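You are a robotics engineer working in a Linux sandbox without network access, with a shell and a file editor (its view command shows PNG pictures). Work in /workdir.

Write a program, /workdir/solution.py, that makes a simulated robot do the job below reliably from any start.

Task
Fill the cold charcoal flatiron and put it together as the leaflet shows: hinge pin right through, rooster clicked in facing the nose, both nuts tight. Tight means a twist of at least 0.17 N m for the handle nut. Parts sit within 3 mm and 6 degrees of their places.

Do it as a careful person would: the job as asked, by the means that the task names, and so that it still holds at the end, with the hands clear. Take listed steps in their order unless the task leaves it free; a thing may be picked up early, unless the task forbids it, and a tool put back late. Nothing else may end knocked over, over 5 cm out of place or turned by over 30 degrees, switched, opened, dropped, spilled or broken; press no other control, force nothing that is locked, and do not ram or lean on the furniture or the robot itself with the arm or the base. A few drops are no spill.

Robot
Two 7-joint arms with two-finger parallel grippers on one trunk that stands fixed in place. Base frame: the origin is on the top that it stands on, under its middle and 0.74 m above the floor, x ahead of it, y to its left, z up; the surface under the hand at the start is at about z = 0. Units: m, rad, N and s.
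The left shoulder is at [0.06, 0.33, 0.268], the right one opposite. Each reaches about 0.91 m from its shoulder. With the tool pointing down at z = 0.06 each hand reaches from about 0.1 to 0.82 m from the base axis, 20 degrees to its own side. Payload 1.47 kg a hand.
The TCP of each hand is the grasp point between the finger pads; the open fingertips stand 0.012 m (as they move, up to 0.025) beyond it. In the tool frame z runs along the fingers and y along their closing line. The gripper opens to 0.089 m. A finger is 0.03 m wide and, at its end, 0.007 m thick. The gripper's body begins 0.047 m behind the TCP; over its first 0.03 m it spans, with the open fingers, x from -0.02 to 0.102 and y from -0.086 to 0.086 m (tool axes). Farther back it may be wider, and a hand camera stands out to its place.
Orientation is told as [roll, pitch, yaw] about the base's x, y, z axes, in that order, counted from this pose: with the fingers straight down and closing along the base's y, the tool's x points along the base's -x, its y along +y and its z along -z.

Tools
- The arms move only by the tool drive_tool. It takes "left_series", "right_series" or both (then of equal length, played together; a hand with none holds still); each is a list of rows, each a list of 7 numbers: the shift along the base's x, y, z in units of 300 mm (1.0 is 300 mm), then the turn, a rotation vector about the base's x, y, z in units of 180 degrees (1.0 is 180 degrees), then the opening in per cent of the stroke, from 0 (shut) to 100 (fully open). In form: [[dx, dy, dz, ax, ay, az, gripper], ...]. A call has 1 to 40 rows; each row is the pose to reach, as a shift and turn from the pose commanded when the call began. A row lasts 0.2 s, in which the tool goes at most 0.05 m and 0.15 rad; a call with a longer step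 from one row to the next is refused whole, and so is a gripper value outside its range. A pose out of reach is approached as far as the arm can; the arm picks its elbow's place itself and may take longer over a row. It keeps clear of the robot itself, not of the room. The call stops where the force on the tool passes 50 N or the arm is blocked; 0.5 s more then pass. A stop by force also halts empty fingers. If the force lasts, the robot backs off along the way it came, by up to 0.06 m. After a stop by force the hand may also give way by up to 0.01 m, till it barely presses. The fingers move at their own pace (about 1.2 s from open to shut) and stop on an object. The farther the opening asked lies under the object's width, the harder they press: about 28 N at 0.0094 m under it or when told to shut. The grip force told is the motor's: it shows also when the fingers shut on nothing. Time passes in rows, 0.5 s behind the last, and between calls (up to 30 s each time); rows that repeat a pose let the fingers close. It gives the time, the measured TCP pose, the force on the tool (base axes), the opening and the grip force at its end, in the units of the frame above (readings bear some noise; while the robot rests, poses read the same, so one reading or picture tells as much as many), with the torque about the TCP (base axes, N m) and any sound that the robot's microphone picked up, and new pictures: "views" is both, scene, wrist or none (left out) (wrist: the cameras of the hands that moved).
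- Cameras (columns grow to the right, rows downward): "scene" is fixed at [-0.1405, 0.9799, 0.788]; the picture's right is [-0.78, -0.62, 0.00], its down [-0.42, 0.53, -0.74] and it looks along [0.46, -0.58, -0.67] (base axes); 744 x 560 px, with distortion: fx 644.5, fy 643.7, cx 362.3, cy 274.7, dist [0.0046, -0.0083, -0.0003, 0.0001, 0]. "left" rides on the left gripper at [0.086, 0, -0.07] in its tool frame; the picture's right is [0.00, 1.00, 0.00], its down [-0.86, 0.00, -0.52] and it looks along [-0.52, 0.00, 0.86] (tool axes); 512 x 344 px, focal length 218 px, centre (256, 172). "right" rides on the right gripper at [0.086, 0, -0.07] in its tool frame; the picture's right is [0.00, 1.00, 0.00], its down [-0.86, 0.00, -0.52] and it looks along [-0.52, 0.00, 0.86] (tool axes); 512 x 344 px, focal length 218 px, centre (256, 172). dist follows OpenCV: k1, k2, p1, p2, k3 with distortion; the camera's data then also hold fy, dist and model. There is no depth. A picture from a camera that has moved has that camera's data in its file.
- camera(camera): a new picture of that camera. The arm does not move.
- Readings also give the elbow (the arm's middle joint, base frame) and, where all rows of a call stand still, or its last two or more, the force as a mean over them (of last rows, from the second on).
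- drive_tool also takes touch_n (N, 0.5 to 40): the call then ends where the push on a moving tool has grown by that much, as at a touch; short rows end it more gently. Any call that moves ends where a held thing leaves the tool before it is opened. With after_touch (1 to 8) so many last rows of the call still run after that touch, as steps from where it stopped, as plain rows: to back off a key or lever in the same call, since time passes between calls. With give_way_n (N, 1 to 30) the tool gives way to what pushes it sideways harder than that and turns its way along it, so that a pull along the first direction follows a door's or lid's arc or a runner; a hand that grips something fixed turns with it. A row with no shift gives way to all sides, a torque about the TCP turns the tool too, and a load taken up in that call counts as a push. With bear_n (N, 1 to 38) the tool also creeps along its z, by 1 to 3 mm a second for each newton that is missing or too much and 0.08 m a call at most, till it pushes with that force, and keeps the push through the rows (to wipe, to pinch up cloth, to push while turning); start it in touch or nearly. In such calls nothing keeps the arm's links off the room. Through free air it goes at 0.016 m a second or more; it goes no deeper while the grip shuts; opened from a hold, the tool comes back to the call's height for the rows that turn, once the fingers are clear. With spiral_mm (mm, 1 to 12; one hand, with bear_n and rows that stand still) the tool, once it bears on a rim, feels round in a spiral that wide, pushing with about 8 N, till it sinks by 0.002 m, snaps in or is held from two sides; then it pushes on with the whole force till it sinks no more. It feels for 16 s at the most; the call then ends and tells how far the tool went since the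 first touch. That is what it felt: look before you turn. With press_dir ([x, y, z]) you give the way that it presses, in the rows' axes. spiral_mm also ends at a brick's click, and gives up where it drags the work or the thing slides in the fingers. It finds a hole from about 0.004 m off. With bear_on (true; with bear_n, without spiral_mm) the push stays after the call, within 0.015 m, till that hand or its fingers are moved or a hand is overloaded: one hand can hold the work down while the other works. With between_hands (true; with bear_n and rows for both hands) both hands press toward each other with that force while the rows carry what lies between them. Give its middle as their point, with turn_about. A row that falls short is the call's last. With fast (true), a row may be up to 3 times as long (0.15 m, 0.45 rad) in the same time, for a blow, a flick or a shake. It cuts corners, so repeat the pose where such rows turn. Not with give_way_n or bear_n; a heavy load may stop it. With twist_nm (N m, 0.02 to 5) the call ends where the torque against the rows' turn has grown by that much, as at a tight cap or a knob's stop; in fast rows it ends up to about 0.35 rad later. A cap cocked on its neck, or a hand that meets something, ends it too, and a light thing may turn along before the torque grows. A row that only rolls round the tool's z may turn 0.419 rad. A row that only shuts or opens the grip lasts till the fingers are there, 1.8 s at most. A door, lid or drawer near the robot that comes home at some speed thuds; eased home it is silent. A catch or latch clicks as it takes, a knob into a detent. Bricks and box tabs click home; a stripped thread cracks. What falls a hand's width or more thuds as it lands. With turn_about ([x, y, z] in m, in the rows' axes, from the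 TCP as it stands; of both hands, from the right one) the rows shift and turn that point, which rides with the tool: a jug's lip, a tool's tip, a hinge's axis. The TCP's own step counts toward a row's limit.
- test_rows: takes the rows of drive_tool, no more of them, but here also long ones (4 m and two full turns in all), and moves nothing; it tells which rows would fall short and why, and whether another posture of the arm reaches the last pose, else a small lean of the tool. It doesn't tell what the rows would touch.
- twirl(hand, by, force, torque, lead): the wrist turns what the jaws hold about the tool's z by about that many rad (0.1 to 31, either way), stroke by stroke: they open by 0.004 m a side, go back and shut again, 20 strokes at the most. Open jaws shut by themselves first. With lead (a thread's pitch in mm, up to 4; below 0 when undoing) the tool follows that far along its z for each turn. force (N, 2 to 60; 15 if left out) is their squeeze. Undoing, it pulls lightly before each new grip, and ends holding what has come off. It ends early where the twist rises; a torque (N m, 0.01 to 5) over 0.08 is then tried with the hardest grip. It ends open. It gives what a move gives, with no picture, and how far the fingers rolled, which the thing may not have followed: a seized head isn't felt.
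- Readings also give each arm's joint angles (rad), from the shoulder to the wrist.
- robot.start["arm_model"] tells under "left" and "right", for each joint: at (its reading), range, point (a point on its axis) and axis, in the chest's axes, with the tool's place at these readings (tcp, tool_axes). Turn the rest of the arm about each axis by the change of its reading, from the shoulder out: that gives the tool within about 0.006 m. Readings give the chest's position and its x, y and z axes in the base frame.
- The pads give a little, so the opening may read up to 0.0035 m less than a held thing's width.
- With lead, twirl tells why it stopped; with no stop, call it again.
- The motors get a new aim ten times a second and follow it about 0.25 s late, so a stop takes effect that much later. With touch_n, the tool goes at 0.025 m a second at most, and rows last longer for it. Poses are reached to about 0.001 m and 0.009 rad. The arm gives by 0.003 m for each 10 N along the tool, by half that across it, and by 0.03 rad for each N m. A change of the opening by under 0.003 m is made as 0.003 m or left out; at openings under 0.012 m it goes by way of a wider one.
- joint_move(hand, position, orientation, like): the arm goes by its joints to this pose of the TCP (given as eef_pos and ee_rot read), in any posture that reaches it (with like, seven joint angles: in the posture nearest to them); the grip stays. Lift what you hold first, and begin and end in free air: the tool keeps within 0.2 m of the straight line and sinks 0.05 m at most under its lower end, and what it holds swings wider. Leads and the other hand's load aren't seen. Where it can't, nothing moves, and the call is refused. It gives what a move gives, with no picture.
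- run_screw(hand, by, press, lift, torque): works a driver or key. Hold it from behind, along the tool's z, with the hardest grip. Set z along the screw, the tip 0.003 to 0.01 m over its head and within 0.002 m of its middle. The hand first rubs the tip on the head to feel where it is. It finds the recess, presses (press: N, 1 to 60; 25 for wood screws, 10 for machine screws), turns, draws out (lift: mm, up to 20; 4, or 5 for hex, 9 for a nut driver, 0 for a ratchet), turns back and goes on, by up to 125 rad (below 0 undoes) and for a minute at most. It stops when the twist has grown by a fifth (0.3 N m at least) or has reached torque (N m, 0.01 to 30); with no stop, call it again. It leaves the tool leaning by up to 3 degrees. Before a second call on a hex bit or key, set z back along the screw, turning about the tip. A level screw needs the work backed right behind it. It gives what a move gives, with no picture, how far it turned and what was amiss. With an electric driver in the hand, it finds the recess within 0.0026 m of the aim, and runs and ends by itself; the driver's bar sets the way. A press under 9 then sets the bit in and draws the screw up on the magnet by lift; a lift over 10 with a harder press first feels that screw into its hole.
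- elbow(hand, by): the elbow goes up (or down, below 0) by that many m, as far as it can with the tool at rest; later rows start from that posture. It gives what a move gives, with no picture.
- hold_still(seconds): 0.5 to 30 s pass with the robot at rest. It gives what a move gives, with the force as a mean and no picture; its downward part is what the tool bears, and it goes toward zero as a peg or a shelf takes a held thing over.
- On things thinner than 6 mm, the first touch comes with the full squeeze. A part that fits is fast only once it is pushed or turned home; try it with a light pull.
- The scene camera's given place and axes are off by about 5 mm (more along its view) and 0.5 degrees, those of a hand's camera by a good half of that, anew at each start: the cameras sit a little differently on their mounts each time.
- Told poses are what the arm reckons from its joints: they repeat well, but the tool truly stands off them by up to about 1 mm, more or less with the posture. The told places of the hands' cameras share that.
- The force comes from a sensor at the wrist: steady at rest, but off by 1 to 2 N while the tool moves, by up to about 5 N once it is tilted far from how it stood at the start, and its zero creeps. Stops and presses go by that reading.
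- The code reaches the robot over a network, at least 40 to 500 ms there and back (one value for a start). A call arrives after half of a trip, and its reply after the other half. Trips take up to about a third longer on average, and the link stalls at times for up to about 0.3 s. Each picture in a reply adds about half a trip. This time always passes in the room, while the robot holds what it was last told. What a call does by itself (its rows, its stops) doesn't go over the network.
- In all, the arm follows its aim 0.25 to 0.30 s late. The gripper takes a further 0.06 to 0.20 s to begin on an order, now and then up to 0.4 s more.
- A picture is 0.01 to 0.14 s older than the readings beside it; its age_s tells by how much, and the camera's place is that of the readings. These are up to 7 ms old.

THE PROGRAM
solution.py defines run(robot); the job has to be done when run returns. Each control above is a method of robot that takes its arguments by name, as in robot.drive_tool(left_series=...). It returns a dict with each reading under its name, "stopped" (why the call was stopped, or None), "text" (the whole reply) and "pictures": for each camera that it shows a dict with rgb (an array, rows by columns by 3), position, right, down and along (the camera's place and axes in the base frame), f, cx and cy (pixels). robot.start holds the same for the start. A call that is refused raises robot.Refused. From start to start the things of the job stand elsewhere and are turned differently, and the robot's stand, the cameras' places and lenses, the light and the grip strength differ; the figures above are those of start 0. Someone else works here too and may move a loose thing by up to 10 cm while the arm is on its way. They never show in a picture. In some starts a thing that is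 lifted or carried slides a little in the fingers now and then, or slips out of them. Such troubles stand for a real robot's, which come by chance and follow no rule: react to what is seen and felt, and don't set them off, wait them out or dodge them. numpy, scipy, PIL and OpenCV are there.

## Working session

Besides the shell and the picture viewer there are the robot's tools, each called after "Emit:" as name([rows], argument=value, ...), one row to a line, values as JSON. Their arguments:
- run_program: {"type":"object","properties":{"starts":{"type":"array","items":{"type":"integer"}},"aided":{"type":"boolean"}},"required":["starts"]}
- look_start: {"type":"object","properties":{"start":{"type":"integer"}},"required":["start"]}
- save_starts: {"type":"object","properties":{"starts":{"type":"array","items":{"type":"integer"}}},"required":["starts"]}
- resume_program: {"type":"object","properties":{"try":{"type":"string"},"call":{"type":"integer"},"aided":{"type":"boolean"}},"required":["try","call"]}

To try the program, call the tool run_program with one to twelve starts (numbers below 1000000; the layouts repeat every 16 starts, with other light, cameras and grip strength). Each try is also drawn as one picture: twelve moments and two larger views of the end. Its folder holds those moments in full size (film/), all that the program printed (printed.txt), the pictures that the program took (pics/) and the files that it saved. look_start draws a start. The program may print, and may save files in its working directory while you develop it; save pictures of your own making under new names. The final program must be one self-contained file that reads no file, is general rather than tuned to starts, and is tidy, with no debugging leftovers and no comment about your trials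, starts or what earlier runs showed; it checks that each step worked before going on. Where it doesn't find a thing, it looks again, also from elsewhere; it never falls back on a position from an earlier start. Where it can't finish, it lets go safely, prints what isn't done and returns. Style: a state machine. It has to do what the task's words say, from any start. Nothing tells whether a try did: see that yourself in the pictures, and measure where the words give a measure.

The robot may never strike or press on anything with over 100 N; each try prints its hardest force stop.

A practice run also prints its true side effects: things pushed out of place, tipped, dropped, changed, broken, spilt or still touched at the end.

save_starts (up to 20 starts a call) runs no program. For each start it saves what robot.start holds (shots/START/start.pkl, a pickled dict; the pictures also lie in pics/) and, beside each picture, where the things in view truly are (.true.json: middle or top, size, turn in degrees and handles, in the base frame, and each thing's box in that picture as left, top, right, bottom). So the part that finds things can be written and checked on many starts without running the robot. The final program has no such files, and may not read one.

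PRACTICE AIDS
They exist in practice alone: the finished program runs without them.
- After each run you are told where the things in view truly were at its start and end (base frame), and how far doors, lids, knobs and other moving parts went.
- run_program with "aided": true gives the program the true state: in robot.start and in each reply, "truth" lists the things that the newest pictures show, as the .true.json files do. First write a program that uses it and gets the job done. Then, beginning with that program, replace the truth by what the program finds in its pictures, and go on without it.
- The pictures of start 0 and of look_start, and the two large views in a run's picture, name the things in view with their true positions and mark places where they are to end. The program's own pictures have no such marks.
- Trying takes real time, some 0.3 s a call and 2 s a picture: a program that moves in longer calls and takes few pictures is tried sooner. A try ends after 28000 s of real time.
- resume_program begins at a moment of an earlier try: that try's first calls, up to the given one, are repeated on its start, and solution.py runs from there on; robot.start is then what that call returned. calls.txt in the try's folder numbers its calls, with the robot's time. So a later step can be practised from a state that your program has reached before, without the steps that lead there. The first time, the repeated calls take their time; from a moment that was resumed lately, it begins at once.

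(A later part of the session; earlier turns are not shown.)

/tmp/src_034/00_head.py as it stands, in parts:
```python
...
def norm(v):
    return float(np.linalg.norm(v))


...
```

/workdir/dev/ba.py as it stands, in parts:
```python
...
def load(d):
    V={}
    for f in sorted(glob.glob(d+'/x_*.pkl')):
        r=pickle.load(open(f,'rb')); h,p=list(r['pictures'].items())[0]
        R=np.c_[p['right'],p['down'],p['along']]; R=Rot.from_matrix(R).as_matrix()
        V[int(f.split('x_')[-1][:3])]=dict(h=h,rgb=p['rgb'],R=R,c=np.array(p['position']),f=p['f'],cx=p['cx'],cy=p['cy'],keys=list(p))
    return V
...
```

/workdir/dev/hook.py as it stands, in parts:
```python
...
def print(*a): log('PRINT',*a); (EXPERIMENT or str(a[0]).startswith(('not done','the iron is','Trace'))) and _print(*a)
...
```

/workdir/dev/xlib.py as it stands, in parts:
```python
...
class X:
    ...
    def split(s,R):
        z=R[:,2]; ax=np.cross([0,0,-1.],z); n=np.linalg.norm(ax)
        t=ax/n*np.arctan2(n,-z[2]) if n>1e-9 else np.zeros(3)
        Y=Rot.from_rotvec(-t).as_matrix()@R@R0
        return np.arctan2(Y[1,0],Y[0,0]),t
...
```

View /workdir/runs/034_start16/film.png

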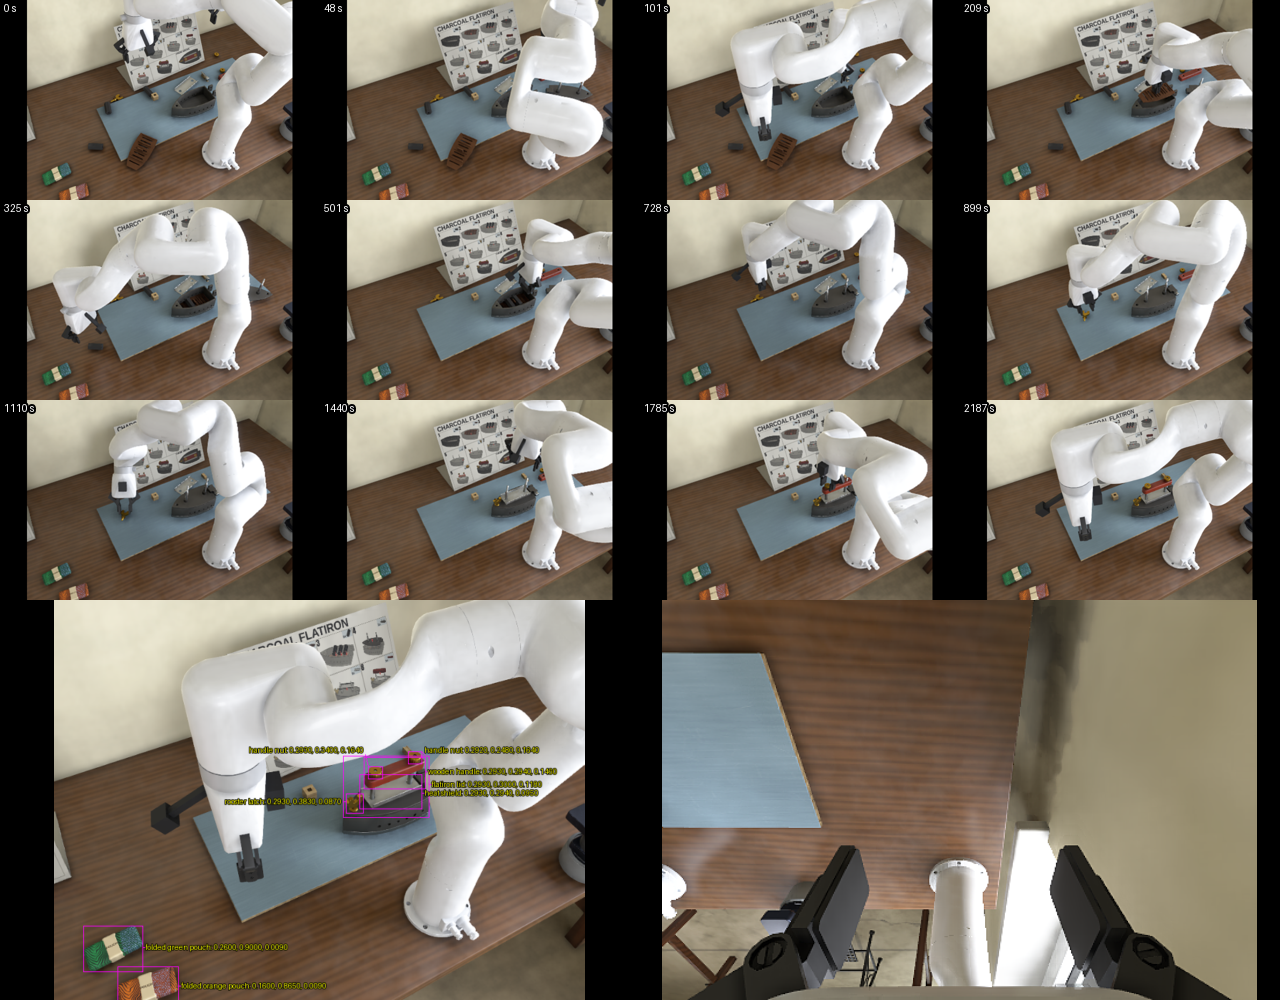

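```bash
cd /workdir && for s in 2 16 17 20 22 25 29 31; do echo "== $s"; grep -E "IN hinge|FITTED hinge" runs/034_start$s/log.txt | sed 's/^\([0-9]*\) [0-9]*s */\1 /; s/  */ /g' | cut -c1-170; done
```

```text
== 2
415 IN hinge pin (0, -52, 0) calls 10 [-2. 0.8 -0.5][-0.1 -0.1 -0.1] F [0.5 2.4 0.8]
428 v84 FITTED hinge pin True [0.39, 0.41, 0.49] False [-0.1 -2.4 0.4][-4.3 -0.3 0.6] TRUE d=[-0.3 0.1 1.5] yaw -1/-90 tilt 4/90
835 v137 FITTED hinge pin True [0.43, 0.43, 0.44] False [ 0. -1.6 -0. ][ 0. 0. -0.9] TRUE d=[ 0.9 -0.8 1. ] yaw -1/-90 tilt 0/90
== 16
391 IN hinge pin (0, -52, 0) calls 6 [-0.5 1.2 -0.8][0.2 0.1 0.2] F [-0.3 3. -0.5]
404 v82 FITTED hinge pin True [0.49, 0.48, 0.52] False [-0.2 -0.7 -0.1][-0. -0. 0.6] TRUE d=[0.5 0.1 1. ] yaw 1/-89 tilt 0/90
1092 v163 FITTED hinge pin True [0.44, 0.44, 0.51] False [ 0.3 -0.8 -0.1][0. 0. 0.3] TRUE d=[ 0.7 -0.1 1. ] yaw -0/-89 tilt 0/90
== 17
451 IN hinge pin (0, -52, 0) calls 3 [ 0.2 -0.2 0. ][ 0.1 0.2 -0.1] F [ 0.3 -0.3 -0.2]
464 v85 FITTED hinge pin True [0.4, 0.4, 0.49] False [-0.2 -0.7 -2.1][-0.4 1.2 -0.6] TRUE d=[ 0.1 0.3 -1.1] yaw -1/-90 tilt 1/90
916 v145 FITTED hinge pin True [0.34, 0.35, 0.36] 0.44 [ 0. -0.7 -2.4][-0.7 0.1 -0.2] TRUE d=[ 0. 0.3 -1.4] yaw -1/-90 tilt 1/90
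== 20
349 IN hinge pin (0, -52, 0) calls 6 [-0.6 1.1 -0.9][-0. -0.2 0.4] F [ 0.1 -0.6 -0.8]
362 v74 FITTED hinge pin True [0.42, 0.44, 0.48] False [-0.3 -1.4 -0.1][-0. -0. -0.8] TRUE d=[0.4 0.2 1. ] yaw -1/-91 tilt 0/90
1013 v152 FITTED hinge pin True [0.44, 0.44, 0.48] False [-1.1 -1.3 -0. ][-0. 0. -0.8] TRUE d=[0.7 1. 1. ] yaw -1/-92 tilt 0/90
== 22
485 IN hinge pin (0, -52, 0) calls 3 [ 0.1 -0.3 -0.1][-0.2 0.2 -0.2] F [0.1 2.2 0.4]
498 v89 FITTED hinge pin True [0.48, 0.45, 0.5] False [-0.1 -0.7 -0.1][ 0. 0. -0.5] TRUE d=[ 0.9 -0.2 1. ] yaw -0/-90 tilt 0/90
1177 v173 FITTED hinge pin True [0.44, 0.45, 0.47] False [-0.3 -0.3 -0. ][ 0. 0. -1.2] TRUE d=[1.3 0.1 1. ] yaw -1/-90 tilt 0/90
== 25
485 IN hinge pin (0, -52, 0) calls 3 [ 0.1 -0.3 0. ][-0.1 -0.2 0. ] F [-0.3 0.3 0. ]
498 v96 FITTED hinge pin True [0.4, 0.39, 0.42] 0.44 [-0. -0.8 -1. ][-0.2 0.1 -0.6] TRUE d=[ 0.7 -0.8 0. ] yaw -1/-91 tilt 0/90
931 v149 FITTED hinge pin True [0.42, 0.41, 0.48] False [ 0.1 -0.6 -0.1][-0. 0. 1.] TRUE d=[ 0.7 -0.1 0.9] yaw 1/-91 tilt 0/90
== 29
431 IN hinge pin (0, -52, 0) calls 3 [-0.6 0.1 -0.4][0.1 0.4 0. ] F [ 0.4 0.3 -0.3]
444 v84 FITTED hinge pin True [0.4, 0.41, 0.47] 0.47 [-0.4 -0.5 -0.3][-4.3 0.4 -3.5] TRUE d=[0.2 0.2 0.7] yaw -3/-91 tilt 4/90
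475 NOTIN hinge pin (0, -52, 0) calls 13 [ -0.6 -52.3 -1.1][-0.3 -0.1 0.2] F [ 0.4 0.2 -0.3]
510 IN hinge pin (0, -52, 0) calls 27 [ 0.2 -2.1 0.9][ 0.2 -0. 0.3] F [0.1 0.5 0.4]
523 v93 FITTED hinge pin True [0.47, 0.46, 0.48] False [-0.5 -0.8 -0.1][-0. -0. -0.3] TRUE d=[-0.1 0.3 1. ] yaw -0/-90 tilt 0/90
904 v144 FITTED hinge pin True [0.44, 0.45, 0.45] False [-0.7 -0.8 -0. ][-0. 0. -1.3] TRUE d=[-0.1 0.1 1. ] yaw -1/-91 tilt 0/90
== 31
432 IN hinge pin (0, -52, 0) calls 3 [-0.2 2.2 -0.6][ 0.6 -0.1 -0.4] F [ 0.2 1.4 -0.1]
445 v85 FITTED hinge pin True [0.51, 0.51, 0.55] False [-0.4 -0.7 -0. ][-0. 0. -0.3] TRUE d=[0.2 0.1 1.1] yaw -0/-90 tilt 0/90
901 v145 FITTED hinge pin True [0.43, 0.44, 0.52] False [-0.3 -0.7 -2.2][-0.5 0.5 0.4] TRUE d=[-0.2 0.5 -1.1] yaw -0/-90 tilt 1/90
```

```bash
cd /workdir && cat dev/w.py | head -60; cat dev/layouts.py | head -60; ls runs/034_start2 | head -20; du -sh runs; df -h /workdir | tail -1
```

```text
#!/usr/bin/env python
"""w.py run n1 n2 ... [-z] : views with believed things overlaid -> /tmp/a.png"""
exec(open('/workdir/dev/lib.py').read())
def loadw(d,n):
    d=glob.glob(f'/workdir/runs/{d}')[0]; w=pickle.load(open(f'{d}/w_{int(n):03d}.pkl','rb')); w['pic']['rgb']=cv2.imdecode(w['pic']['rgb'],1)
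    a=FA(); a.tool,a.width,a.mount,a.hand=w['tool'],w['width'],w['mount'],w['hand']; v=View(w['pic'],a); v.w=w
    v.things=[Thing(BY[t[0]],t[1]) for t in w['things']]; v.load=next((t for t,u in zip(v.things,w['things']) if u[3]),None); v.iron=[t for t,u in zip(v.things,w['things']) if u[2]]; return v
def offline(d,n):
    """world and ways as they were at view n"""
    v=loadw(d,n); k=int(glob.glob(f'/workdir/runs/{d}')[0].split('start')[1])%16
    class R: start=pickle.load(open(f'/workdir/shots/{k}/start.pkl','rb')); Refused=KeyError
    w=World(); y=Ways(R,w); w.things=v.things; y.trunk=v.things[0]; w.iron=v.iron; w.board=v.things[1]; w.unseen=0
    a=y.arms[v.w['hand']=='right']; a.tool=a.aim=v.tool; a.posture=v.w['q']; a.width=v.w['width']; a.mount=v.w['mount']; a.load=v.load; a.hold=v.load and inverse(a.tool)@v.load.pose
    return v,w,y,a
if __name__=='__main__':
    A=[a for a in sys.argv[2:] if a[0]!='-']; L=[]
    for n in A:
        v=loadw(sys.argv[1],n); T=[t for t in v.things if t.part.name!='robot'] if '-n' not in sys.argv else []
        L.append(overlay(v,T,[],(156,120,356,300) if '-z' in sys.argv else (0,0,512,344),2 if '-z' in sys.argv else 1))
    grid(L,4 if '-z' in sys.argv else 3)
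__name__='x'; exec(open('/workdir/dev/w.py').read())
import json
def truths(k):
    T=[]
    src=[t for f in glob.glob(f'/workdir/shots/{k}/pics/*.true.json') for t in (lambda j:j if isinstance(j,list) else j['things'])(json.load(open(f)))]
    for d in SETS:
        if d.endswith(f'start{k}'): src+=loadrun(d)[1]
    for t in src:
        if t['name'] in KIND and not any(u['name']==t['name'] and norm(np.subtract(u['centre'],t['centre']))<.01 for u in T): T.append(t)
    return T
def layout(k):
    T=truths(k)
    class R: start=pickle.load(open(f'/workdir/shots/{k}/start.pkl','rb')); Refused=KeyError
    w=World(); y=Ways(R,w); w.unseen=0
    g=lambda p:[t for t in T if KIND[t['name']] is p]
    c=np.array(g(BOARD)[0]['centre']) if g(BOARD) else np.array(g(PIN)[0]['centre'])+(-.08,.155,0) if g(PIN) else np.array(g(BODY)[0]['centre'])+(.05,0,0)
    w.board=Thing(BOARD,place(*c[:2]*1000,0,-90)); body=Thing(BODY,place(c[0]*1000-50,c[1]*1000,9,-90)); w.iron=[body]
    l=g(LEAFLET); w.things+=[w.board,body,Thing(LEAFLET,place(*np.array(l[0]['centre'][:2])*1000,0,l[0]['yaw']) if l else w.board.pose@shift(y=.275))]
    for t in T:
        p=KIND[t['name']]
        if p in(BOARD,BODY,LEAFLET): continue
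        P=pose(t['centre'])@turn(EZ,(t['yaw']+(-90 if p is BRIQUETTE else 90 if p is PIN else 0))*DEG)@p.rests[0]@pose(-p.shape.middle)
        w.things.append(Thing(p,P if p is PIN else settled(p.shape,P,w.board)))
    return w,y
def why(w,y,arm,tool,width,th):
    P=arm.kinematics.postures(tool); sh=gripper_shape(round(width/MM)); c=arm.kinematics.strain(P); i=np.argsort(c)[:1]
    return f"{arm.hand} r={norm((tool[:3,3]-arm.kinematics.shoulder)[:2]):.3f} z={tool[2,3]:.3f} {P[i]} c={c[i]} armroom={y.arm_room(arm,P[i])*1000 if len(P) else ''} berth={separation(sh,tool,[y.berths[arm]])*1000:.0f} "+str([(t.part.name,round(float(separation(sh,tool,[t]))*1000,1)) for t in w.others(th) if separation(sh,tool,[t])<.004])+f' low {lowest(sh,tool)*1000:.1f}'
def topview(w,c,r=.09,extra=()):
    im=np.full((360,360,3),255,np.uint8)
    for t in [*w.things,*extra]:
        for s in t.part.shape.solids:
            p=((apply(t.pose,s)[:,:2]-c[:2])/r*180*(1,-1)+180).astype(np.int32); cv2.polylines(im,[cv2.convexHull(p)],True,(200,0,0) if t.part is ROOSTER else (0,0,200) if t.part is BOARD else (0,0,0))
    return im
def job(run,state):
    G={k:v for k,v in globals().items() if isinstance(v,(Part,Step))}; G.update({f'step{i}':s for i,s in enumerate(STEPS)}); G['robot']=None
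    class U(pickle.Unpickler):
        def persistent_load(s,k): return G[k]
        def find_class(s,m,n): return globals()[n] if not m.startswith(('numpy','builtins')) else super().find_class(m,n)
    return U(open(glob.glob(f'/workdir/runs/{run}/s_{state}*')[0],'rb')).load()
calls.txt
film
film.png
log.txt
pics
printed.txt
s_0_survey.pkl
s_101_choose.pkl
s_101_pick.pkl
s_109_lift.pkl
s_112_insert.pkl
s_123_release.pkl
s_125_find.pkl
s_136_choose.pkl
s_136_find.pkl
s_146_choose.pkl
s_146_pick.pkl
s_154_lift.pkl
s_157_insert.pkl
s_166_release.pkl
4.2G	runs
/dev/vda        252G  5.8G   76G   8% /
```

```bash
cd /workdir && grep -n "NUT_TORQUE" src/00_head.py; for s in 2 16 17 20 22 25 29 31; do echo "== $s"; grep -E "FITTED (grate|front briq|middle|rear briq)" runs/034_start$s/log.txt | sed 's/^\([0-9]*\) [0-9]*s */\1 /; s/  */ /g; s/briquette//' | cut -c1-150; done
```

```text
20:NUT_TORQUE = 0.25       # N m, safely over the 0.17 that is asked
== 2
136 v33 FITTED grate True [0.65, 0.65, 0.66] False [-0.4 -0.1 0.1][-0. -0.2 -0.1] TRUE d=[0. 0.1 0.1] yaw -90/-90 tilt 0/0
179 v41 FITTED front  True [0.58, 0.59, 0.59] False [-1. -0.2 0. ][ 0. -0. 3.7] TRUE d=[-0.3 -1. 0. ] yaw 4/-86 tilt 0/0
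204 v44 FITTED front  True [0.63, 0.63, 0.63] False [-0.5 -0.8 -0. ][0. 0. 0.5] TRUE d=[ 0.2 -0.4 0. ] yaw 0/-89 tilt 0/0
276 v56 FITTED middle  True [0.65, 0.65, 0.65] False [ 0.8 -0.4 0. ][0. 0. 0.2] TRUE d=[-0.3 -0.7 0.1] yaw 0/90 tilt 0/0
322 v65 FITTED rear  True [0.68, 0.68, 0.68] False [-0.8 0. -0. ][0. 0. 0.6] TRUE d=[-0.1 -0.4 0. ] yaw 0/-89 tilt 0/0
== 16
136 v33 FITTED grate True [0.72, 0.73, 0.72] False [-0.7 0. 0.2][ 0. -0. -0.1] TRUE d=[ 0.1 -0.2 0.3] yaw -90/-90 tilt 0/0
179 v41 FITTED front  True [0.66, 0.66, 0.66] False [-0.9 -0.2 -0. ][-0. 0. -0.8] TRUE d=[-0.1 -0.2 0. ] yaw -1/89 tilt 0/0
226 v50 FITTED middle  True [0.65, 0.65, 0.65] False [-0.5 -0.6 -0. ][0. 0. 0.7] TRUE d=[0.5 0.2 0. ] yaw 1/91 tilt 0/0
299 v62 FITTED rear  True [0.71, 0.71, 0.72] False [-1. 0.1 -0. ][ 0. 0.1 -0.5] TRUE d=[ 0.4 -0.5 0. ] yaw -0/-91 tilt 0/0
== 17
162 v36 FITTED grate True [0.69, 0.69, 0.7] False [-0.3 0.5 0.2][ 0.1 -0. -0.1] TRUE d=[-0.5 0.4 0.2] yaw -90/-90 tilt 0/0
205 v44 FITTED front  True [0.61, 0.61, 0.62] False [-1.5 0.8 -0.1][0. 0. 2.] TRUE d=[-0.5 0.2 -0.1] yaw 2/-88 tilt 0/0
230 v47 FITTED front  True [0.62, 0.62, 0.63] False [-0.3 -0. -0.1][0. 0. 1.] TRUE d=[-0.3 -0.1 -0.1] yaw 1/-89 tilt 0/0
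273 v55 FITTED middle  True [0.62, 0.62, 0.63] False [ 0.5 -0.5 -0.1][0. 0. 1.6] TRUE d=[-0.8 -0. -0. ] yaw 2/92 tilt 0/0
317 v63 FITTED rear  True [0.58, 0.58, 0.6] False [ 0.5 0.3 -0. ][-0. -0. 0.1] TRUE d=[-1. -0. 0.] yaw 0/90 tilt 0/0
== 20
133 v32 FITTED grate True [0.66, 0.66, 0.66] False [-0.4 -0.2 0.1][ 0. -0.1 0. ] TRUE d=[-0.5 0.4 0.1] yaw -90/-90 tilt 0/0
176 v40 FITTED front  True [0.65, 0.65, 0.65] False [-1. -0.3 -0. ][-0. 0. -0.3] TRUE d=[-0.6 -0.5 0. ] yaw -0/-90 tilt 0/0
219 v48 FITTED middle  True [0.65, 0.65, 0.65] False [-0.3 -0.1 0. ][ 0. -0. 0.1] TRUE d=[-0.4 -0. 0.1] yaw 0/-90 tilt 0/0
263 v56 FITTED rear  True [0.65, 0.64, 0.66] False [-1. -0.2 -0.1][-0. -0. -0.1] TRUE d=[-0.2 -0.4 -0. ] yaw -0/90 tilt 0/180
== 22
158 v35 FITTED grate True [0.62, 0.61, 0.61] False [-0.8 0.9 0.1][ 0. -0. -0.2] TRUE d=[ 0.2 -0. 0.1] yaw -90/-90 tilt 0/0
206 v43 FITTED front  True [0.48, 0.57, 0.58] False [ 1.5 -3.2 -0.1][-0. 0.1 -2.9] TRUE d=[ 0. -0.6 -0. ] yaw -3/87 tilt 0/0
231 v46 FITTED front  True [0.58, 0.58, 0.59] False [-0.5 0.8 0. ][-0. 0. 0.] TRUE d=[0.1 0.2 0.1] yaw 0/90 tilt 0/0
274 v54 FITTED middle  True [0.44, 0.53, 0.61] False [ 0.7 -0.3 0.5][ 0.1 11.1 0.2] TRUE d=[-0. -0.7 -0.5] yaw 0/-90 tilt 11/13
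299 v57 FITTED middle  True [0.48, 0.48, 0.5] False [ 1.4 -0.4 -0. ][ 0. 0. -0.1] TRUE d=[0. 0.6 0. ] yaw 0/-90 tilt 0/0
342 v65 FITTED rear  True [0.54, 0.54, 0.56] False [-1.6 0.1 -0.1][ 0. 0. -1.] TRUE d=[ 0.3 -0. -0. ] yaw -1/-91 tilt 0/0
== 25
160 v36 FITTED grate True [0.63, 0.63, 0.64] False [-0.4 0. 0.4][ 0. -0.1 -0.3] TRUE d=[ 0.5 -0.1 0.3] yaw -90/-90 tilt 0/0
252 v53 FITTED front  True [0.5, 0.61, 0.57] False [-1.9 -4.1 -0. ][-0. -0. 1.1] TRUE d=[ 0.6 -0.9 -0.1] yaw 1/91 tilt 0/60
277 v56 FITTED front  True [0.58, 0.58, 0.59] False [ 0. -0.3 -0. ][-0. 0. 0.1] TRUE d=[ 0.3 -0.9 -0.1] yaw 0/90 tilt 0/60
320 v64 FITTED middle  True [0.57, 0.57, 0.58] False [-0.5 0.4 0. ][-0. 0. 1.] TRUE d=[0. 0.1 0. ] yaw 1/91 tilt 0/0
392 v76 FITTED rear  True [0.62, 0.62, 0.62] False [ 0.6 -0.2 -0. ][0. 0. 0.7] TRUE d=[ 0.3 -0.7 -0. ] yaw 1/91 tilt 0/0
== 29
133 v32 FITTED grate True [0.74, 0.73, 0.74] False [-0.2 -0.2 0.1][ 0. -0.1 -0.3] TRUE d=[-0.5 0.2 0.1] yaw -90/-90 tilt 0/0
178 v40 FITTED front  True [0.69, 0.69, 0.7] False [ 0.2 0.6 -0.1][-0. 0. 0.] TRUE d=[-0.5 -0.6 -0. ] yaw 0/-90 tilt 0/0
250 v52 FITTED middle  True [0.68, 0.68, 0.7] False [-1. -0.4 -0.1][0. 0. 1.1] TRUE d=[-0.6 -0.4 -0. ] yaw 1/91 tilt 0/60
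293 v60 FITTED rear  True [0.41, 0.75, 0.76] False [-5. 0.4 -0.2][ 0.1 -0. -1.6] TRUE d=[ 0.2 -0.5 -0.1] yaw -2/88 tilt 0/0
319 v63 FITTED rear  True [0.75, 0.75, 0.76] False [ 1.8 -0.1 -0.1][ 0. 0. -0.1] TRUE d=[-0.5 -0.3 -0. ] yaw -0/90 tilt 0/0
345 v66 FITTED rear  True [0.71, 0.71, 0.72] False [ 1.1 -1. -0.1][-0. 0. -0.2] TRUE d=[-0.4 -0.7 -0. ] yaw -0/90 tilt 0/0
== 31
137 v33 FITTED grate True [0.73, 0.73, 0.74] False [-0. 0.4 -0. ][ 0.1 -0. -0.2] TRUE d=[ 0.9 -0.4 0. ] yaw -90/-90 tilt 0/0
181 v41 FITTED front  True [0.5, 0.66, 0.68] False [-1.8 -7.2 -0.1][0. 0. 0.4] TRUE d=[ 0.2 -1.1 -0.1] yaw 0/91 tilt 0/0
206 v44 FITTED front  True [0.67, 0.67, 0.68] False [-0.5 0.4 -0.1][-0. 0. 0.2] TRUE d=[-0.2 -0.4 0. ] yaw 0/90 tilt 0/0
277 v56 FITTED middle  True [0.66, 0.67, 0.67] False [-0.8 -0.6 -0. ][ 0. 0. -0.5] TRUE d=[-0. -0.2 0.1] yaw -1/-91 tilt 0/0
322 v64 FITTED rear  True [0.72, 0.73, 0.76] False [ 0.7 -1.5 -0.1][ 0. 0.1 -0.8] TRUE d=[-0.7 -0.5 -0. ] yaw -1/-91 tilt 0/0
347 v67 FITTED rear  True [0.7, 0.71, 0.71] False [ 1.1 -0.2 -0.1][0. 0. 0.3] TRUE d=[-0.5 0.2 0. ] yaw 0/-90 tilt 0/0
```

```bash
cd /workdir && dev/L 034_start22 860 1190 | grep -v " tw \|fingers rolled" | cut -c1-150 | head -120
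```

```text
861 touch F [-0.3, 2.4, 0.6] z 0.1982 w 0.0232
865 touch F [-0.1, 2.2, 0.7] z 0.1982 w 0.0232
869 touch F [-0.5, 2.1, 0.9] z 0.1985 w 0.0232
873 touch F [-0.6, 2.0, 0.6] z 0.1982 w 0.0232
877 touch F [-0.8, 2.0, 0.9] z 0.1984 w 0.0232
880 NOTIN front nut (0, 0, 24) calls 29 [ 0.4 0.1 23.5][-0.1 -0.2 0 ] F [-0.3 2.2 0.1]
882 v151 load [0.35, 0.35, 0.15] [-0.1 0 0 ][0 0 0.] w 0.0232 TRUE d=[ 0.4 -1.6 2.2] yaw -90/68 tilt 0/0
882 v151 guide [0.7, 0.71] [0 0 0.][ 0 0 -0.] TRUE d=[ 0.7 0.7 -0.7] yaw -90/-90 tilt 0/0
884 touch F [-0.5, 2.4, 0.8] z 0.1982 w 0.0232
888 touch F [-0.3, 2.2, 0.8] z 0.1983 w 0.0232
892 touch F [-0.3, 1.9, 0.8] z 0.1983 w 0.0232
896 touch F [-0.4, 2.0, 0.6] z 0.1982 w 0.0232
900 touch F [0.3, 1.2, 0.5] z 0.1974 w 0.0232
904 touch F [-0.2, 1.9, -0.1] z 0.1979 w 0.0232
908 touch F [-0.6, 1.8, 0.8] z 0.198 w 0.0232
912 touch F [-0.3, 2.0, 0.6] z 0.1982 w 0.0232
916 touch F [-0.3, 1.5, 0.5] z 0.1976 w 0.0232
920 touch F [0.4, 1.6, 0.0] z 0.1965 w 0.0232
924 touch F [-0.7, 1.6, 0.7] z 0.1996 w 0.0232
928 touch F [0.0, 2.0, 0.2] z 0.1987 w 0.0232
932 touch F [-0.1, 2.2, 0.6] z 0.1995 w 0.0232
936 touch F [-0.2, 1.9, 0.9] z 0.1993 w 0.0232
940 touch F [-0.6, 1.9, 0.5] z 0.1995 w 0.0232
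943 NOTIN front nut (0, 0, 24) calls 61 [-0.4 0.4 23.9][0.1 0.2 0 ] F [-0.4 1.8 0.1]
943 TROUBLE insert the nut does not go in [0.7, 0.71]
943 PRINT insert: the nut does not go in
944 LAY_DOWN front nut 
948 touch F [-0.5, 1.9, 0.9] z 0.0395 w 0.0232
951 FIND front nut 
962 v153 in_place True [0.6, 0.6] [ 0 0 -0.][0 0 -0.] TRUE d=[ 0.1 0.1 -0.1] yaw 118/-84 tilt 0/0
962 v153 inspect nut True 0.6 [404.1 9.1 15.9] TRUE d=[ 0.1 0.1 -0.1] yaw 118/-84 tilt 0/0
962 plan left front nut 0.2+0.0 open 47,47 lean 0 
962 PICK front nut 
968 v154 in_place True [0.52, 0.53] [0 -0.2 0 ][0 0 -0.] TRUE d=[ 0.1 0 -0.2] yaw 118/-84 tilt 0/0
970 shut to 0.0232
973 v155 load [0.5, 0.51, 0.51] [ 0.3 -0.1 0 ][0 0 -0.] w 0.0232 TRUE d=[0.4 0.4 0.2] yaw -62/-84 tilt 0/0
973 INSERT front nut 
977 v156 load [0.47, 0.46, 0.09] [0 -0.1 0 ][0 0 0.] w 0.0232 TRUE d=[ 0.6 0 -0.2] yaw -89/-112 tilt 0/1
977 v156 guide [0.69, 0.71] [0 -0.1 0 ][ 0 0 -0.] TRUE d=[ 0.6 0.7 -0.7] yaw -90/-90 tilt 0/0
980 v157 load [0.41, 0.41, 0.13] [0.3 0 0 ][0 0 0.] w 0.0232 TRUE d=[0.4 0.5 0.5] yaw -90/-113 tilt 0/0
980 v157 guide [0.69, 0.72] [0 0 0.][0 0 0.] TRUE d=[ 0.6 0.7 -0.7] yaw -90/-90 tilt 0/0
982 touch F [-0.6, 2.0, 0.6] z 0.191 w 0.0232
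983 IN front nut (0, 0, 24) calls 3 [-0.6 -0.2 6.3][ 0.2 -0.1 0.2] F [-0.5 2.1 0.6]
983 TIGHTEN front nut 
1036 FIND front nut 
1044 v159 guide [0.55, 0.55] [-0.9 -0.2 0 ][ 0 0 -0.1] TRUE d=[ 0.4 1.6 -0.7] yaw -90/-90 tilt 0/0
1044 v159 FITTED front nut True [0.47, 0.46, 0.47] False [0 0.1 0 ][0 0 -0.] TRUE d=[ 0.3 0.7 -0.1] yaw -90/-124 tilt 0/0
1044 FIND rear nut 
1053 v161 in_place True [0.58, 0.58] [0 -0.1 0 ][0 0 -0.] TRUE d=[ 0.9 -0.8 -0.1] yaw -1/-108 tilt 0/0
1053 v161 inspect nut True 0.58 [415.9 66.2 15.9] TRUE d=[ 0.9 -0.8 -0.1] yaw -1/-108 tilt 0/0
1053 plan left rear nut 0.1+0.0 open 47,47 lean 0 
1053 PICK rear nut 
1059 v162 in_place True [0.52, 0.52] [-0.4 0.2 0 ][0 0 0.] TRUE d=[ 0.6 -0.5 -0.2] yaw -1/-108 tilt 0/0
1061 shut to 0.0248
1062 the held thing left the tool; the commanded pose is now the measured one F [-0.3, 2.0, 0.4] z 0.0639 w 0.0
1063 TROUBLE lift the nut has left the fingers [0.52, 0.52]
1063 PRINT lift: the nut has left the fingers
1064 FIND rear nut 
1075 v164 in_place True [0.63, 0.64] [0 0 -0.][0 0 0.] TRUE d=[ 0.6 -0.7 -0.1] yaw 90/-109 tilt 0/0
1075 v164 inspect nut True 0.64 [415.6 66.3 15.9] TRUE d=[ 0.6 -0.7 -0.1] yaw 90/-109 tilt 0/0
1075 plan left rear nut 0.1+0.0 open 47,47 lean 0 
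1075 PICK rear nut 
1081 v165 in_place True [0.52, 0.52] [-0.2 -0.2 0 ][0 0 0.] TRUE d=[ 0.4 -0.9 -0.1] yaw 90/-109 tilt 0/0
1083 shut to 0.0248
1086 v166 load [0.51, 0.51, 0.51] [-0.1 -0.1 0 ][0 0 0.] w 0.0248 TRUE d=[-0.1 -0.4 0 ] yaw -90/-109 tilt 0/0
1086 INSERT rear nut 
1090 v167 load [0.53, 0.54, 0.54] [0.1 0 0 ][0 0 0.] w 0.0248 TRUE d=[-0.2 0.6 0.4] yaw -90/-109 tilt 0/0
1090 v167 guide [0.54, 0.57] [ 0 0 0.][ 0 0 -0.] TRUE d=[ 0.3 1.6 -0.7] yaw -90/-90 tilt 0/0
1093 v168 load [0.48, 0.49, 0.49] [0 0.1 0 ][0 0 0.] w 0.0248 TRUE d=[ 0.6 -0.5 0.1] yaw -90/-108 tilt 0/0
1093 v168 guide [0.45, 0.49] [ 1.1 -0.2 0 ][ 0 0 -0.] TRUE d=[ 0.1 0.4 -0.7] yaw -90/-90 tilt 0/0
1096 v169 load [0.47, 0.47, 0.14] [ 0 0 0.][0 0 0.] w 0.0248 TRUE d=[-0.3 -0.1 -0.1] yaw -90/-108 tilt 0/0
1096 v169 guide [0.49, 0.5] [0 0 0.][0 0 0.] TRUE d=[ 0.1 0.4 -0.7] yaw -90/-90 tilt 0/0
1098 touch F [-0.3, 2.3, -0.1] z 0.196 w 0.0248
1102 touch F [-0.5, 2.0, 0.6] z 0.1967 w 0.0248
1106 touch F [-0.1, 1.9, 0.0] z 0.1903 w 0.0248
1107 IN rear nut (0, 0, 24) calls 11 [-0.6 0 6 ][0 0.1 0.3] F [-0.3 1.9 0.2]
1107 TIGHTEN rear nut 
1160 FIND rear nut 
1168 v171 guide [0.59, 0.59] [-0.7 0.2 0 ][ 0 0 -0.3] TRUE d=[ 0.3 1.1 -0.7] yaw -90/-90 tilt 0/0
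1168 v171 FITTED rear nut True [0.45, 0.44, 0.48] False [-0.4 0.3 0 ][0 0 0.] TRUE d=[ 0.4 0.6 -0.3] yaw -90/-119 tilt 0/0
1168 FIND hinge pin 
1177 v173 guide [0.44, 0.51] [ 1.1 -0.8 0 ][0 0 0.8] TRUE d=[-1.3 0.8 -0.5] yaw -89/-90 tilt 0/0
1177 v173 FITTED hinge pin True [0.44, 0.45, 0.47] False [-0.3 -0.3 0 ][ 0 0 -1.2] TRUE d=[1.3 0.1 1 ] yaw -1/-90 tilt 0/90
1177 FIND rooster 
1187 v175 guide [0.49, 0.5] [-1.3 0.8 0 ][ 0 0 -0.9] TRUE d=[ 0.3 1.3 -0.7] yaw -90/-90 tilt 0/0
1187 v175 FITTED rooster True [0.52, 0.51, 0.52] False [ 0.3 -0.5 0.1][0 0 0.6] TRUE d=[ 0.2 1.2 -0.1] yaw -90/-89 tilt 0/0
1187 FINISH 
1189 PRINT the iron is put together
```

```bash
cd /workdir && cat > dev/E <<'EOF'
#!/usr/bin/env python
"""E batch : last true offsets (mm) of each part from its place, from the aided views"""
import sys,glob,pickle,numpy as np
NOM={'fire grate':[(0,-5.7,39)],'charcoal briquette':[(0,11.8,43),(0,-22.2,43),(0,-56.2,43)],'flatiron lid':[(0,0,118)],'hinge pin':[(-4,-95.7,79.5)],'rooster latch':[(0,82.8,87)],'heat shield':[(0,-6.2,95)],'wooden handle':[(0,-6.2,146)],'handle nut':[(0,39.8,164),(0,-52.2,164)]}
for d in sorted(glob.glob(f'/workdir/runs/{sys.argv[1]}*')):
    last={}; body=None
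    for f in sorted(glob.glob(d+'/w_*.pkl')):
        T=pickle.load(open(f,'rb'))['truth']
        b=[t for t in T if t['name']=='flatiron body']
        if not b and ('flatiron lid',0) in last: b=[t for t in T if t['name']=='flatiron lid']
        if b: body=b[0]
        if body is None: continue
        a=np.radians(body['yaw']+90); R=np.array([[np.cos(a),np.sin(a),0],[-np.sin(a),np.cos(a),0],[0,0,1]])
        for t in T:
            if t is body: continue
            p=R@((np.array(t['centre'])-np.array(body['centre'])*(1,1,0))*1000)
            for i,n in enumerate(NOM.get(t['name'],[])):
                if np.linalg.norm(p-n)<14: last[t['name'],i]=(p-n,(t['yaw']-body['yaw']+45)%90-45)
    print(d.split('_')[-1],len(last),' '.join(f"{k[0].split()[-1][:3]}({v[0][0]:.1f},{v[0][1]:.1f},{v[0][2]:.1f}{'' if 'nut' in k[0] else f';{v[1]:.0f}'})" for k,v in last.items() if np.linalg.norm(v[0])>float((sys.argv+[1.5])[2]) or 'nut' not in k[0] and abs(v[1])>3))
EOF
chmod +x dev/E; dev/E 034 1.2; python - <<'EOF'
import pickle
T=pickle.load(open('/workdir/runs/034_start22/w_171.pkl','rb'))['truth']
for t in T:
    if t['name'] in('handle nut','hinge pin'): print(t)
EOF
```

```text
start16 11 gra(-1.0,0.7,0.0;0) bri(0.0,1.2,0.0;-1) bri(-1.0,1.2,0.0;0) bri(0.0,1.2,0.0;-1) pin(-2.0,-0.3,-0.5;1)
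start17 11 gra(1.0,0.7,0.0;0) shi(1.0,1.2,0.0;0) han(1.0,1.2,0.0;0) nut(1.0,1.2,0.0) nut(0.0,1.2,0.0)
start2 11 bri(0.0,1.2,0.0;0) bri(0.0,1.2,0.0;0) pin(-3.0,0.7,-0.5;0) nut(0.0,1.2,0.0) nut(0.0,1.2,0.0)
start20 11 bri(-1.0,1.2,0.0;0) bri(-1.0,1.2,0.0;0) pin(-3.0,-0.3,-0.5;-2)
start22 11 gra(0.0,-1.3,0.0;0) bri(1.0,1.2,0.0;0) bri(-1.0,-0.8,0.0;0) bri(0.0,2.2,0.0;-1) pin(-2.0,0.7,-0.5;0) shi(1.0,2.2,0.0;0) nut(0.0,1.2,0.0) nut(0.0,1.2,0.0)
start25 11 
start29 11 bri(0.0,1.2,0.0;1) bri(-1.0,-1.8,0.0;0) shi(2.0,0.2,0.0;0) han(1.0,-0.8,0.0;0)
start31 11 bri(1.0,1.2,0.0;0) nut(1.0,1.2,0.0)
{'name': 'hinge pin', 'centre': [0.237, 0.203, 0.079], 'size': [0.015, 0.015, 0.06], 'yaw': -90.0, 'tilt': 90, 'foot_top_z': [0.069, 0.09]}
{'name': 'handle nut', 'centre': [0.243, 0.247, 0.164], 'size': [0.025, 0.025, 0.014], 'yaw': -119.0, 'tilt': 0, 'foot_top_z': [0.157, 0.171]}
{'name': 'handle nut', 'centre': [0.243, 0.339, 0.164], 'size': [0.025, 0.025, 0.014], 'yaw': -124.0, 'tilt': 0, 'foot_top_z': [0.157, 0.171]}
```

```bash
cd /workdir && dev/L 034_start16 404 730 | grep -v " tw \|fingers rolled\|in_place\| touch " | cut -c1-150 | head -90
```

```text
404 v82 guide [0.56, 0.56] [-0.4 0.6 0 ][0 0 0.2] TRUE d=[ 0.3 -0.1 -0.4] yaw -90/-90 tilt 0/0
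404 v82 FITTED hinge pin True [0.49, 0.48, 0.52] False [-0.2 -0.7 -0.1][0 0 0.6] TRUE d=[0.5 0.1 1 ] yaw 1/-89 tilt 0/90
404 FIND rooster 
414 v84 inspect rooster True 0.53 [495.5 576.5 8.3] TRUE d=[-0.5 0.5 0.3] yaw 13/14 tilt 98/98
414 plan left None 1.7+1.5 open 33,33 lean 16 [339.2 509.9 18.4]
414 PICK rooster 
422 shut to 0.0177
425 v86 load [0.54, 0.53, 0.54] [0.3 0.4 0 ][ 0.1 0.3 -0.4] w 0.0177 TRUE d=[ 0.2 -0.8 0.4] yaw 14/15 tilt 98/98
425 LAY_DOWN rooster 
431 FIND rooster 
442 v88 inspect rooster True 0.57 [341.8 501 16.9] TRUE d=[-0.2 0 -0.1] yaw 13/13 tilt 98/98
442 plan left rooster in its block 1.5+2.6 open 58,58 lean 36 
442 PICK rooster 
450 shut to 0.0367
453 v90 load [0.5, 0.51, 0.51] [-0.2 0.2 0.3][0 0.7 0 ] w 0.0367 TRUE d=[0.4 0.6 0.1] yaw 13/13 tilt 98/98
453 INSERT rooster 
455 the held thing left the tool; the commanded pose is now the measured one F [1.0, -0.2, -1.1] z 0.1395 w 0.0
456 TROUBLE travel the rooster has left the fingers [0.51, 0.51]
456 PRINT insert: the rooster has left the fingers
456 FIND rooster 
467 v92 inspect rooster False 0.02 [342.1 502.8 16.9] TRUE d=[-46.9 34.8 -0.1] yaw 12/-117 tilt 98/98
492 v97 inspect rooster True 0.57 [389.7 468.2 17 ] TRUE d=[ 0.7 0.2 0 ] yaw -117/-117 tilt 98/98
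492 plan left None 0.3+0.3 open 40,40 lean 15 [373.2 585.2 18.5]
492 PICK rooster 
500 shut to 0.018
503 v99 load [0.5, 0.5, 0.51] [0 0.3 0 ][0 -0.1 0.4] w 0.018 TRUE d=[ 0.4 0.2 -0.2] yaw -117/-117 tilt 98/98
503 LAY_DOWN rooster 
509 FIND rooster 
520 v101 inspect rooster True 0.5 [382 580.4 16.8] TRUE d=[0 -0.6 -0.2] yaw -117/-117 tilt 98/98
520 plan left rooster in its block 0.9+2.6 open 58,58 lean 36 
520 PICK rooster 
528 shut to 0.0367
531 v103 load [0.49, 0.49, 0.49] [-0.1 -0.2 0.3][0 0.7 0 ] w 0.0367 TRUE d=[ 0.2 0.7 -0.7] yaw -117/-118 tilt 97/98
531 INSERT rooster 
535 v104 load [0.36, 0.32, 0.3] [-1.3 0.3 -0.1][ 0 -0.2 0.1] w 0.036 TRUE d=[-1.2 1.3 -0.5] yaw 150/150 tilt 0/5
535 v104 guide [0.81, 0.83] [0 -0.1 0 ][ 0 0 -0.] TRUE d=[-0.1 0.4 -0.6] yaw -90/-90 tilt 0/0
538 v105 load [0.36, 0.33, 0.21] [-0.2 0.1 -0.1][ 0 -0.3 0.1] w 0.036 TRUE d=[-1.6 1.8 -0.2] yaw 150/149 tilt 0/5
538 v105 guide [0.81, 0.81] [0 0 -0.][ 0 0 -0.] TRUE d=[-0.1 0.4 -0.6] yaw -90/-90 tilt 0/0
551 NOTIN rooster in its block (0, 0, 27) calls 13 [ 0.6 -0.3 27.1][0 -0.1 0.2] F [ 1.1 0.3 -1.4]
553 v106 load [0.35, 0.31, 0.14] [ 0.1 0 0 ][ 0 -0.1 0.1] w 0.036 TRUE d=[-1.6 1.1 -0.9] yaw 150/150 tilt 0/5
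553 v106 guide [0.78, 0.8] [0 -0.1 0 ][ 0 0 -0.] TRUE d=[-0.2 0.4 -0.6] yaw -90/-90 tilt 0/0
582 NOTIN rooster in its block (0, 0, 27) calls 29 [-0.1 0.1 26.7][-0.3 0.4 -0.3] F [ 1.2 0.1 -1.6]
584 v107 load [0.36, 0.34, 0.25] [-0.1 0.1 -0.1][ 0 -0.3 0 ] w 0.036 TRUE d=[-1.3 1 -1.3] yaw 150/149 tilt 1/5
584 v107 guide [0.82, 0.83] [0 0 -0.][ 0 0 -0.] TRUE d=[-0.2 0.5 -0.6] yaw -90/-90 tilt 0/0
645 NOTIN rooster in its block (0, 0, 27) calls 61 [-0.3 0.4 26.7][ 0.1 -0.1 0.2] F [ 1.3 0.3 -1.5]
645 TROUBLE insert the rooster does not go in [0.82, 0.83]
645 PRINT insert: the rooster does not go in
646 LAY_DOWN rooster 
652 FIND rooster 
663 v109 inspect rooster True 0.53 [384.3 583.5 16.9] TRUE d=[ 0.3 0.5 -0.1] yaw -127/-127 tilt 98/98
663 plan left None 0.0+0.0 open 40,40 lean 0 [332.1 619.5 18.5]
663 PICK rooster 
671 shut to 0.018
672 the held thing left the tool; the commanded pose is now the measured one F [1.3, 0.5, -1.0] z 0.0678 w 0.0
673 TROUBLE lift the rooster has left the fingers [0.52, 0.52]
673 PRINT lift: the rooster has left the fingers
674 FIND rooster 
685 v112 inspect rooster True 0.48 [380.7 589.3 16.9] TRUE d=[ 0.7 0.3 -0.1] yaw -131/-131 tilt 98/98
685 plan left rooster in its block 1.0+2.6 open 58,58 lean 36 
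685 PICK rooster 
693 shut to 0.0367
696 v114 load [0.52, 0.52, 0.52] [-0.3 0.1 0 ][0 0 -0.1] w 0.0367 TRUE d=[ 0 -0.4 0.3] yaw -131/-132 tilt 98/98
696 INSERT rooster 
700 v115 load [0.5, 0.5, 0.51] [ 0 -0.2 0 ][ 0.1 0.1 0 ] w 0.0367 TRUE d=[-0.2 0.7 -0.5] yaw 150/151 tilt 0/1
700 v115 guide [0.81, 0.82] [0 0 -0.][0 0 0.] TRUE d=[-0.2 0.5 -0.6] yaw -90/-90 tilt 0/0
703 v116 load [0.49, 0.5, 0.49] [0 -0.1 0 ][ 0 0 -0.] w 0.0367 TRUE d=[-0.4 0 0 ] yaw 150/151 tilt 0/1
703 v116 guide [0.82, 0.83] [-0.1 0 0 ][ 0 0 -0.] TRUE d=[-0.2 0.5 -0.6] yaw -90/-90 tilt 0/0
716 NOTIN rooster in its block (0, 0, 27) calls 13 [ 0.1 0.7 26.4][ 0.2 0 0.2] F [ 1.5 0.5 -1.5]
718 v117 load [0.41, 0.38, 0.34] [-0.7 0.2 0.1][0 0.4 0.2] w 0.0364 TRUE d=[-1.1 0.9 -0.4] yaw 150/149 tilt 0/5
718 v117 guide [0.81, 0.82] [0 0.1 0 ][ 0 0 -0.] TRUE d=[-0.2 0.5 -0.6] yaw -90/-90 tilt 0/0
721 v118 load [0.4, 0.36, 0.32] [-0.1 0.1 0.1][0 0.3 0.1] w 0.0364 TRUE d=[-1.3 1.2 0 ] yaw 150/149 tilt 0/4
721 v118 guide [0.8, 0.79] [-0.1 0 0 ][ 0 0 -0.] TRUE d=[-0.2 0.7 -0.6] yaw -90/-90 tilt 0/0
```

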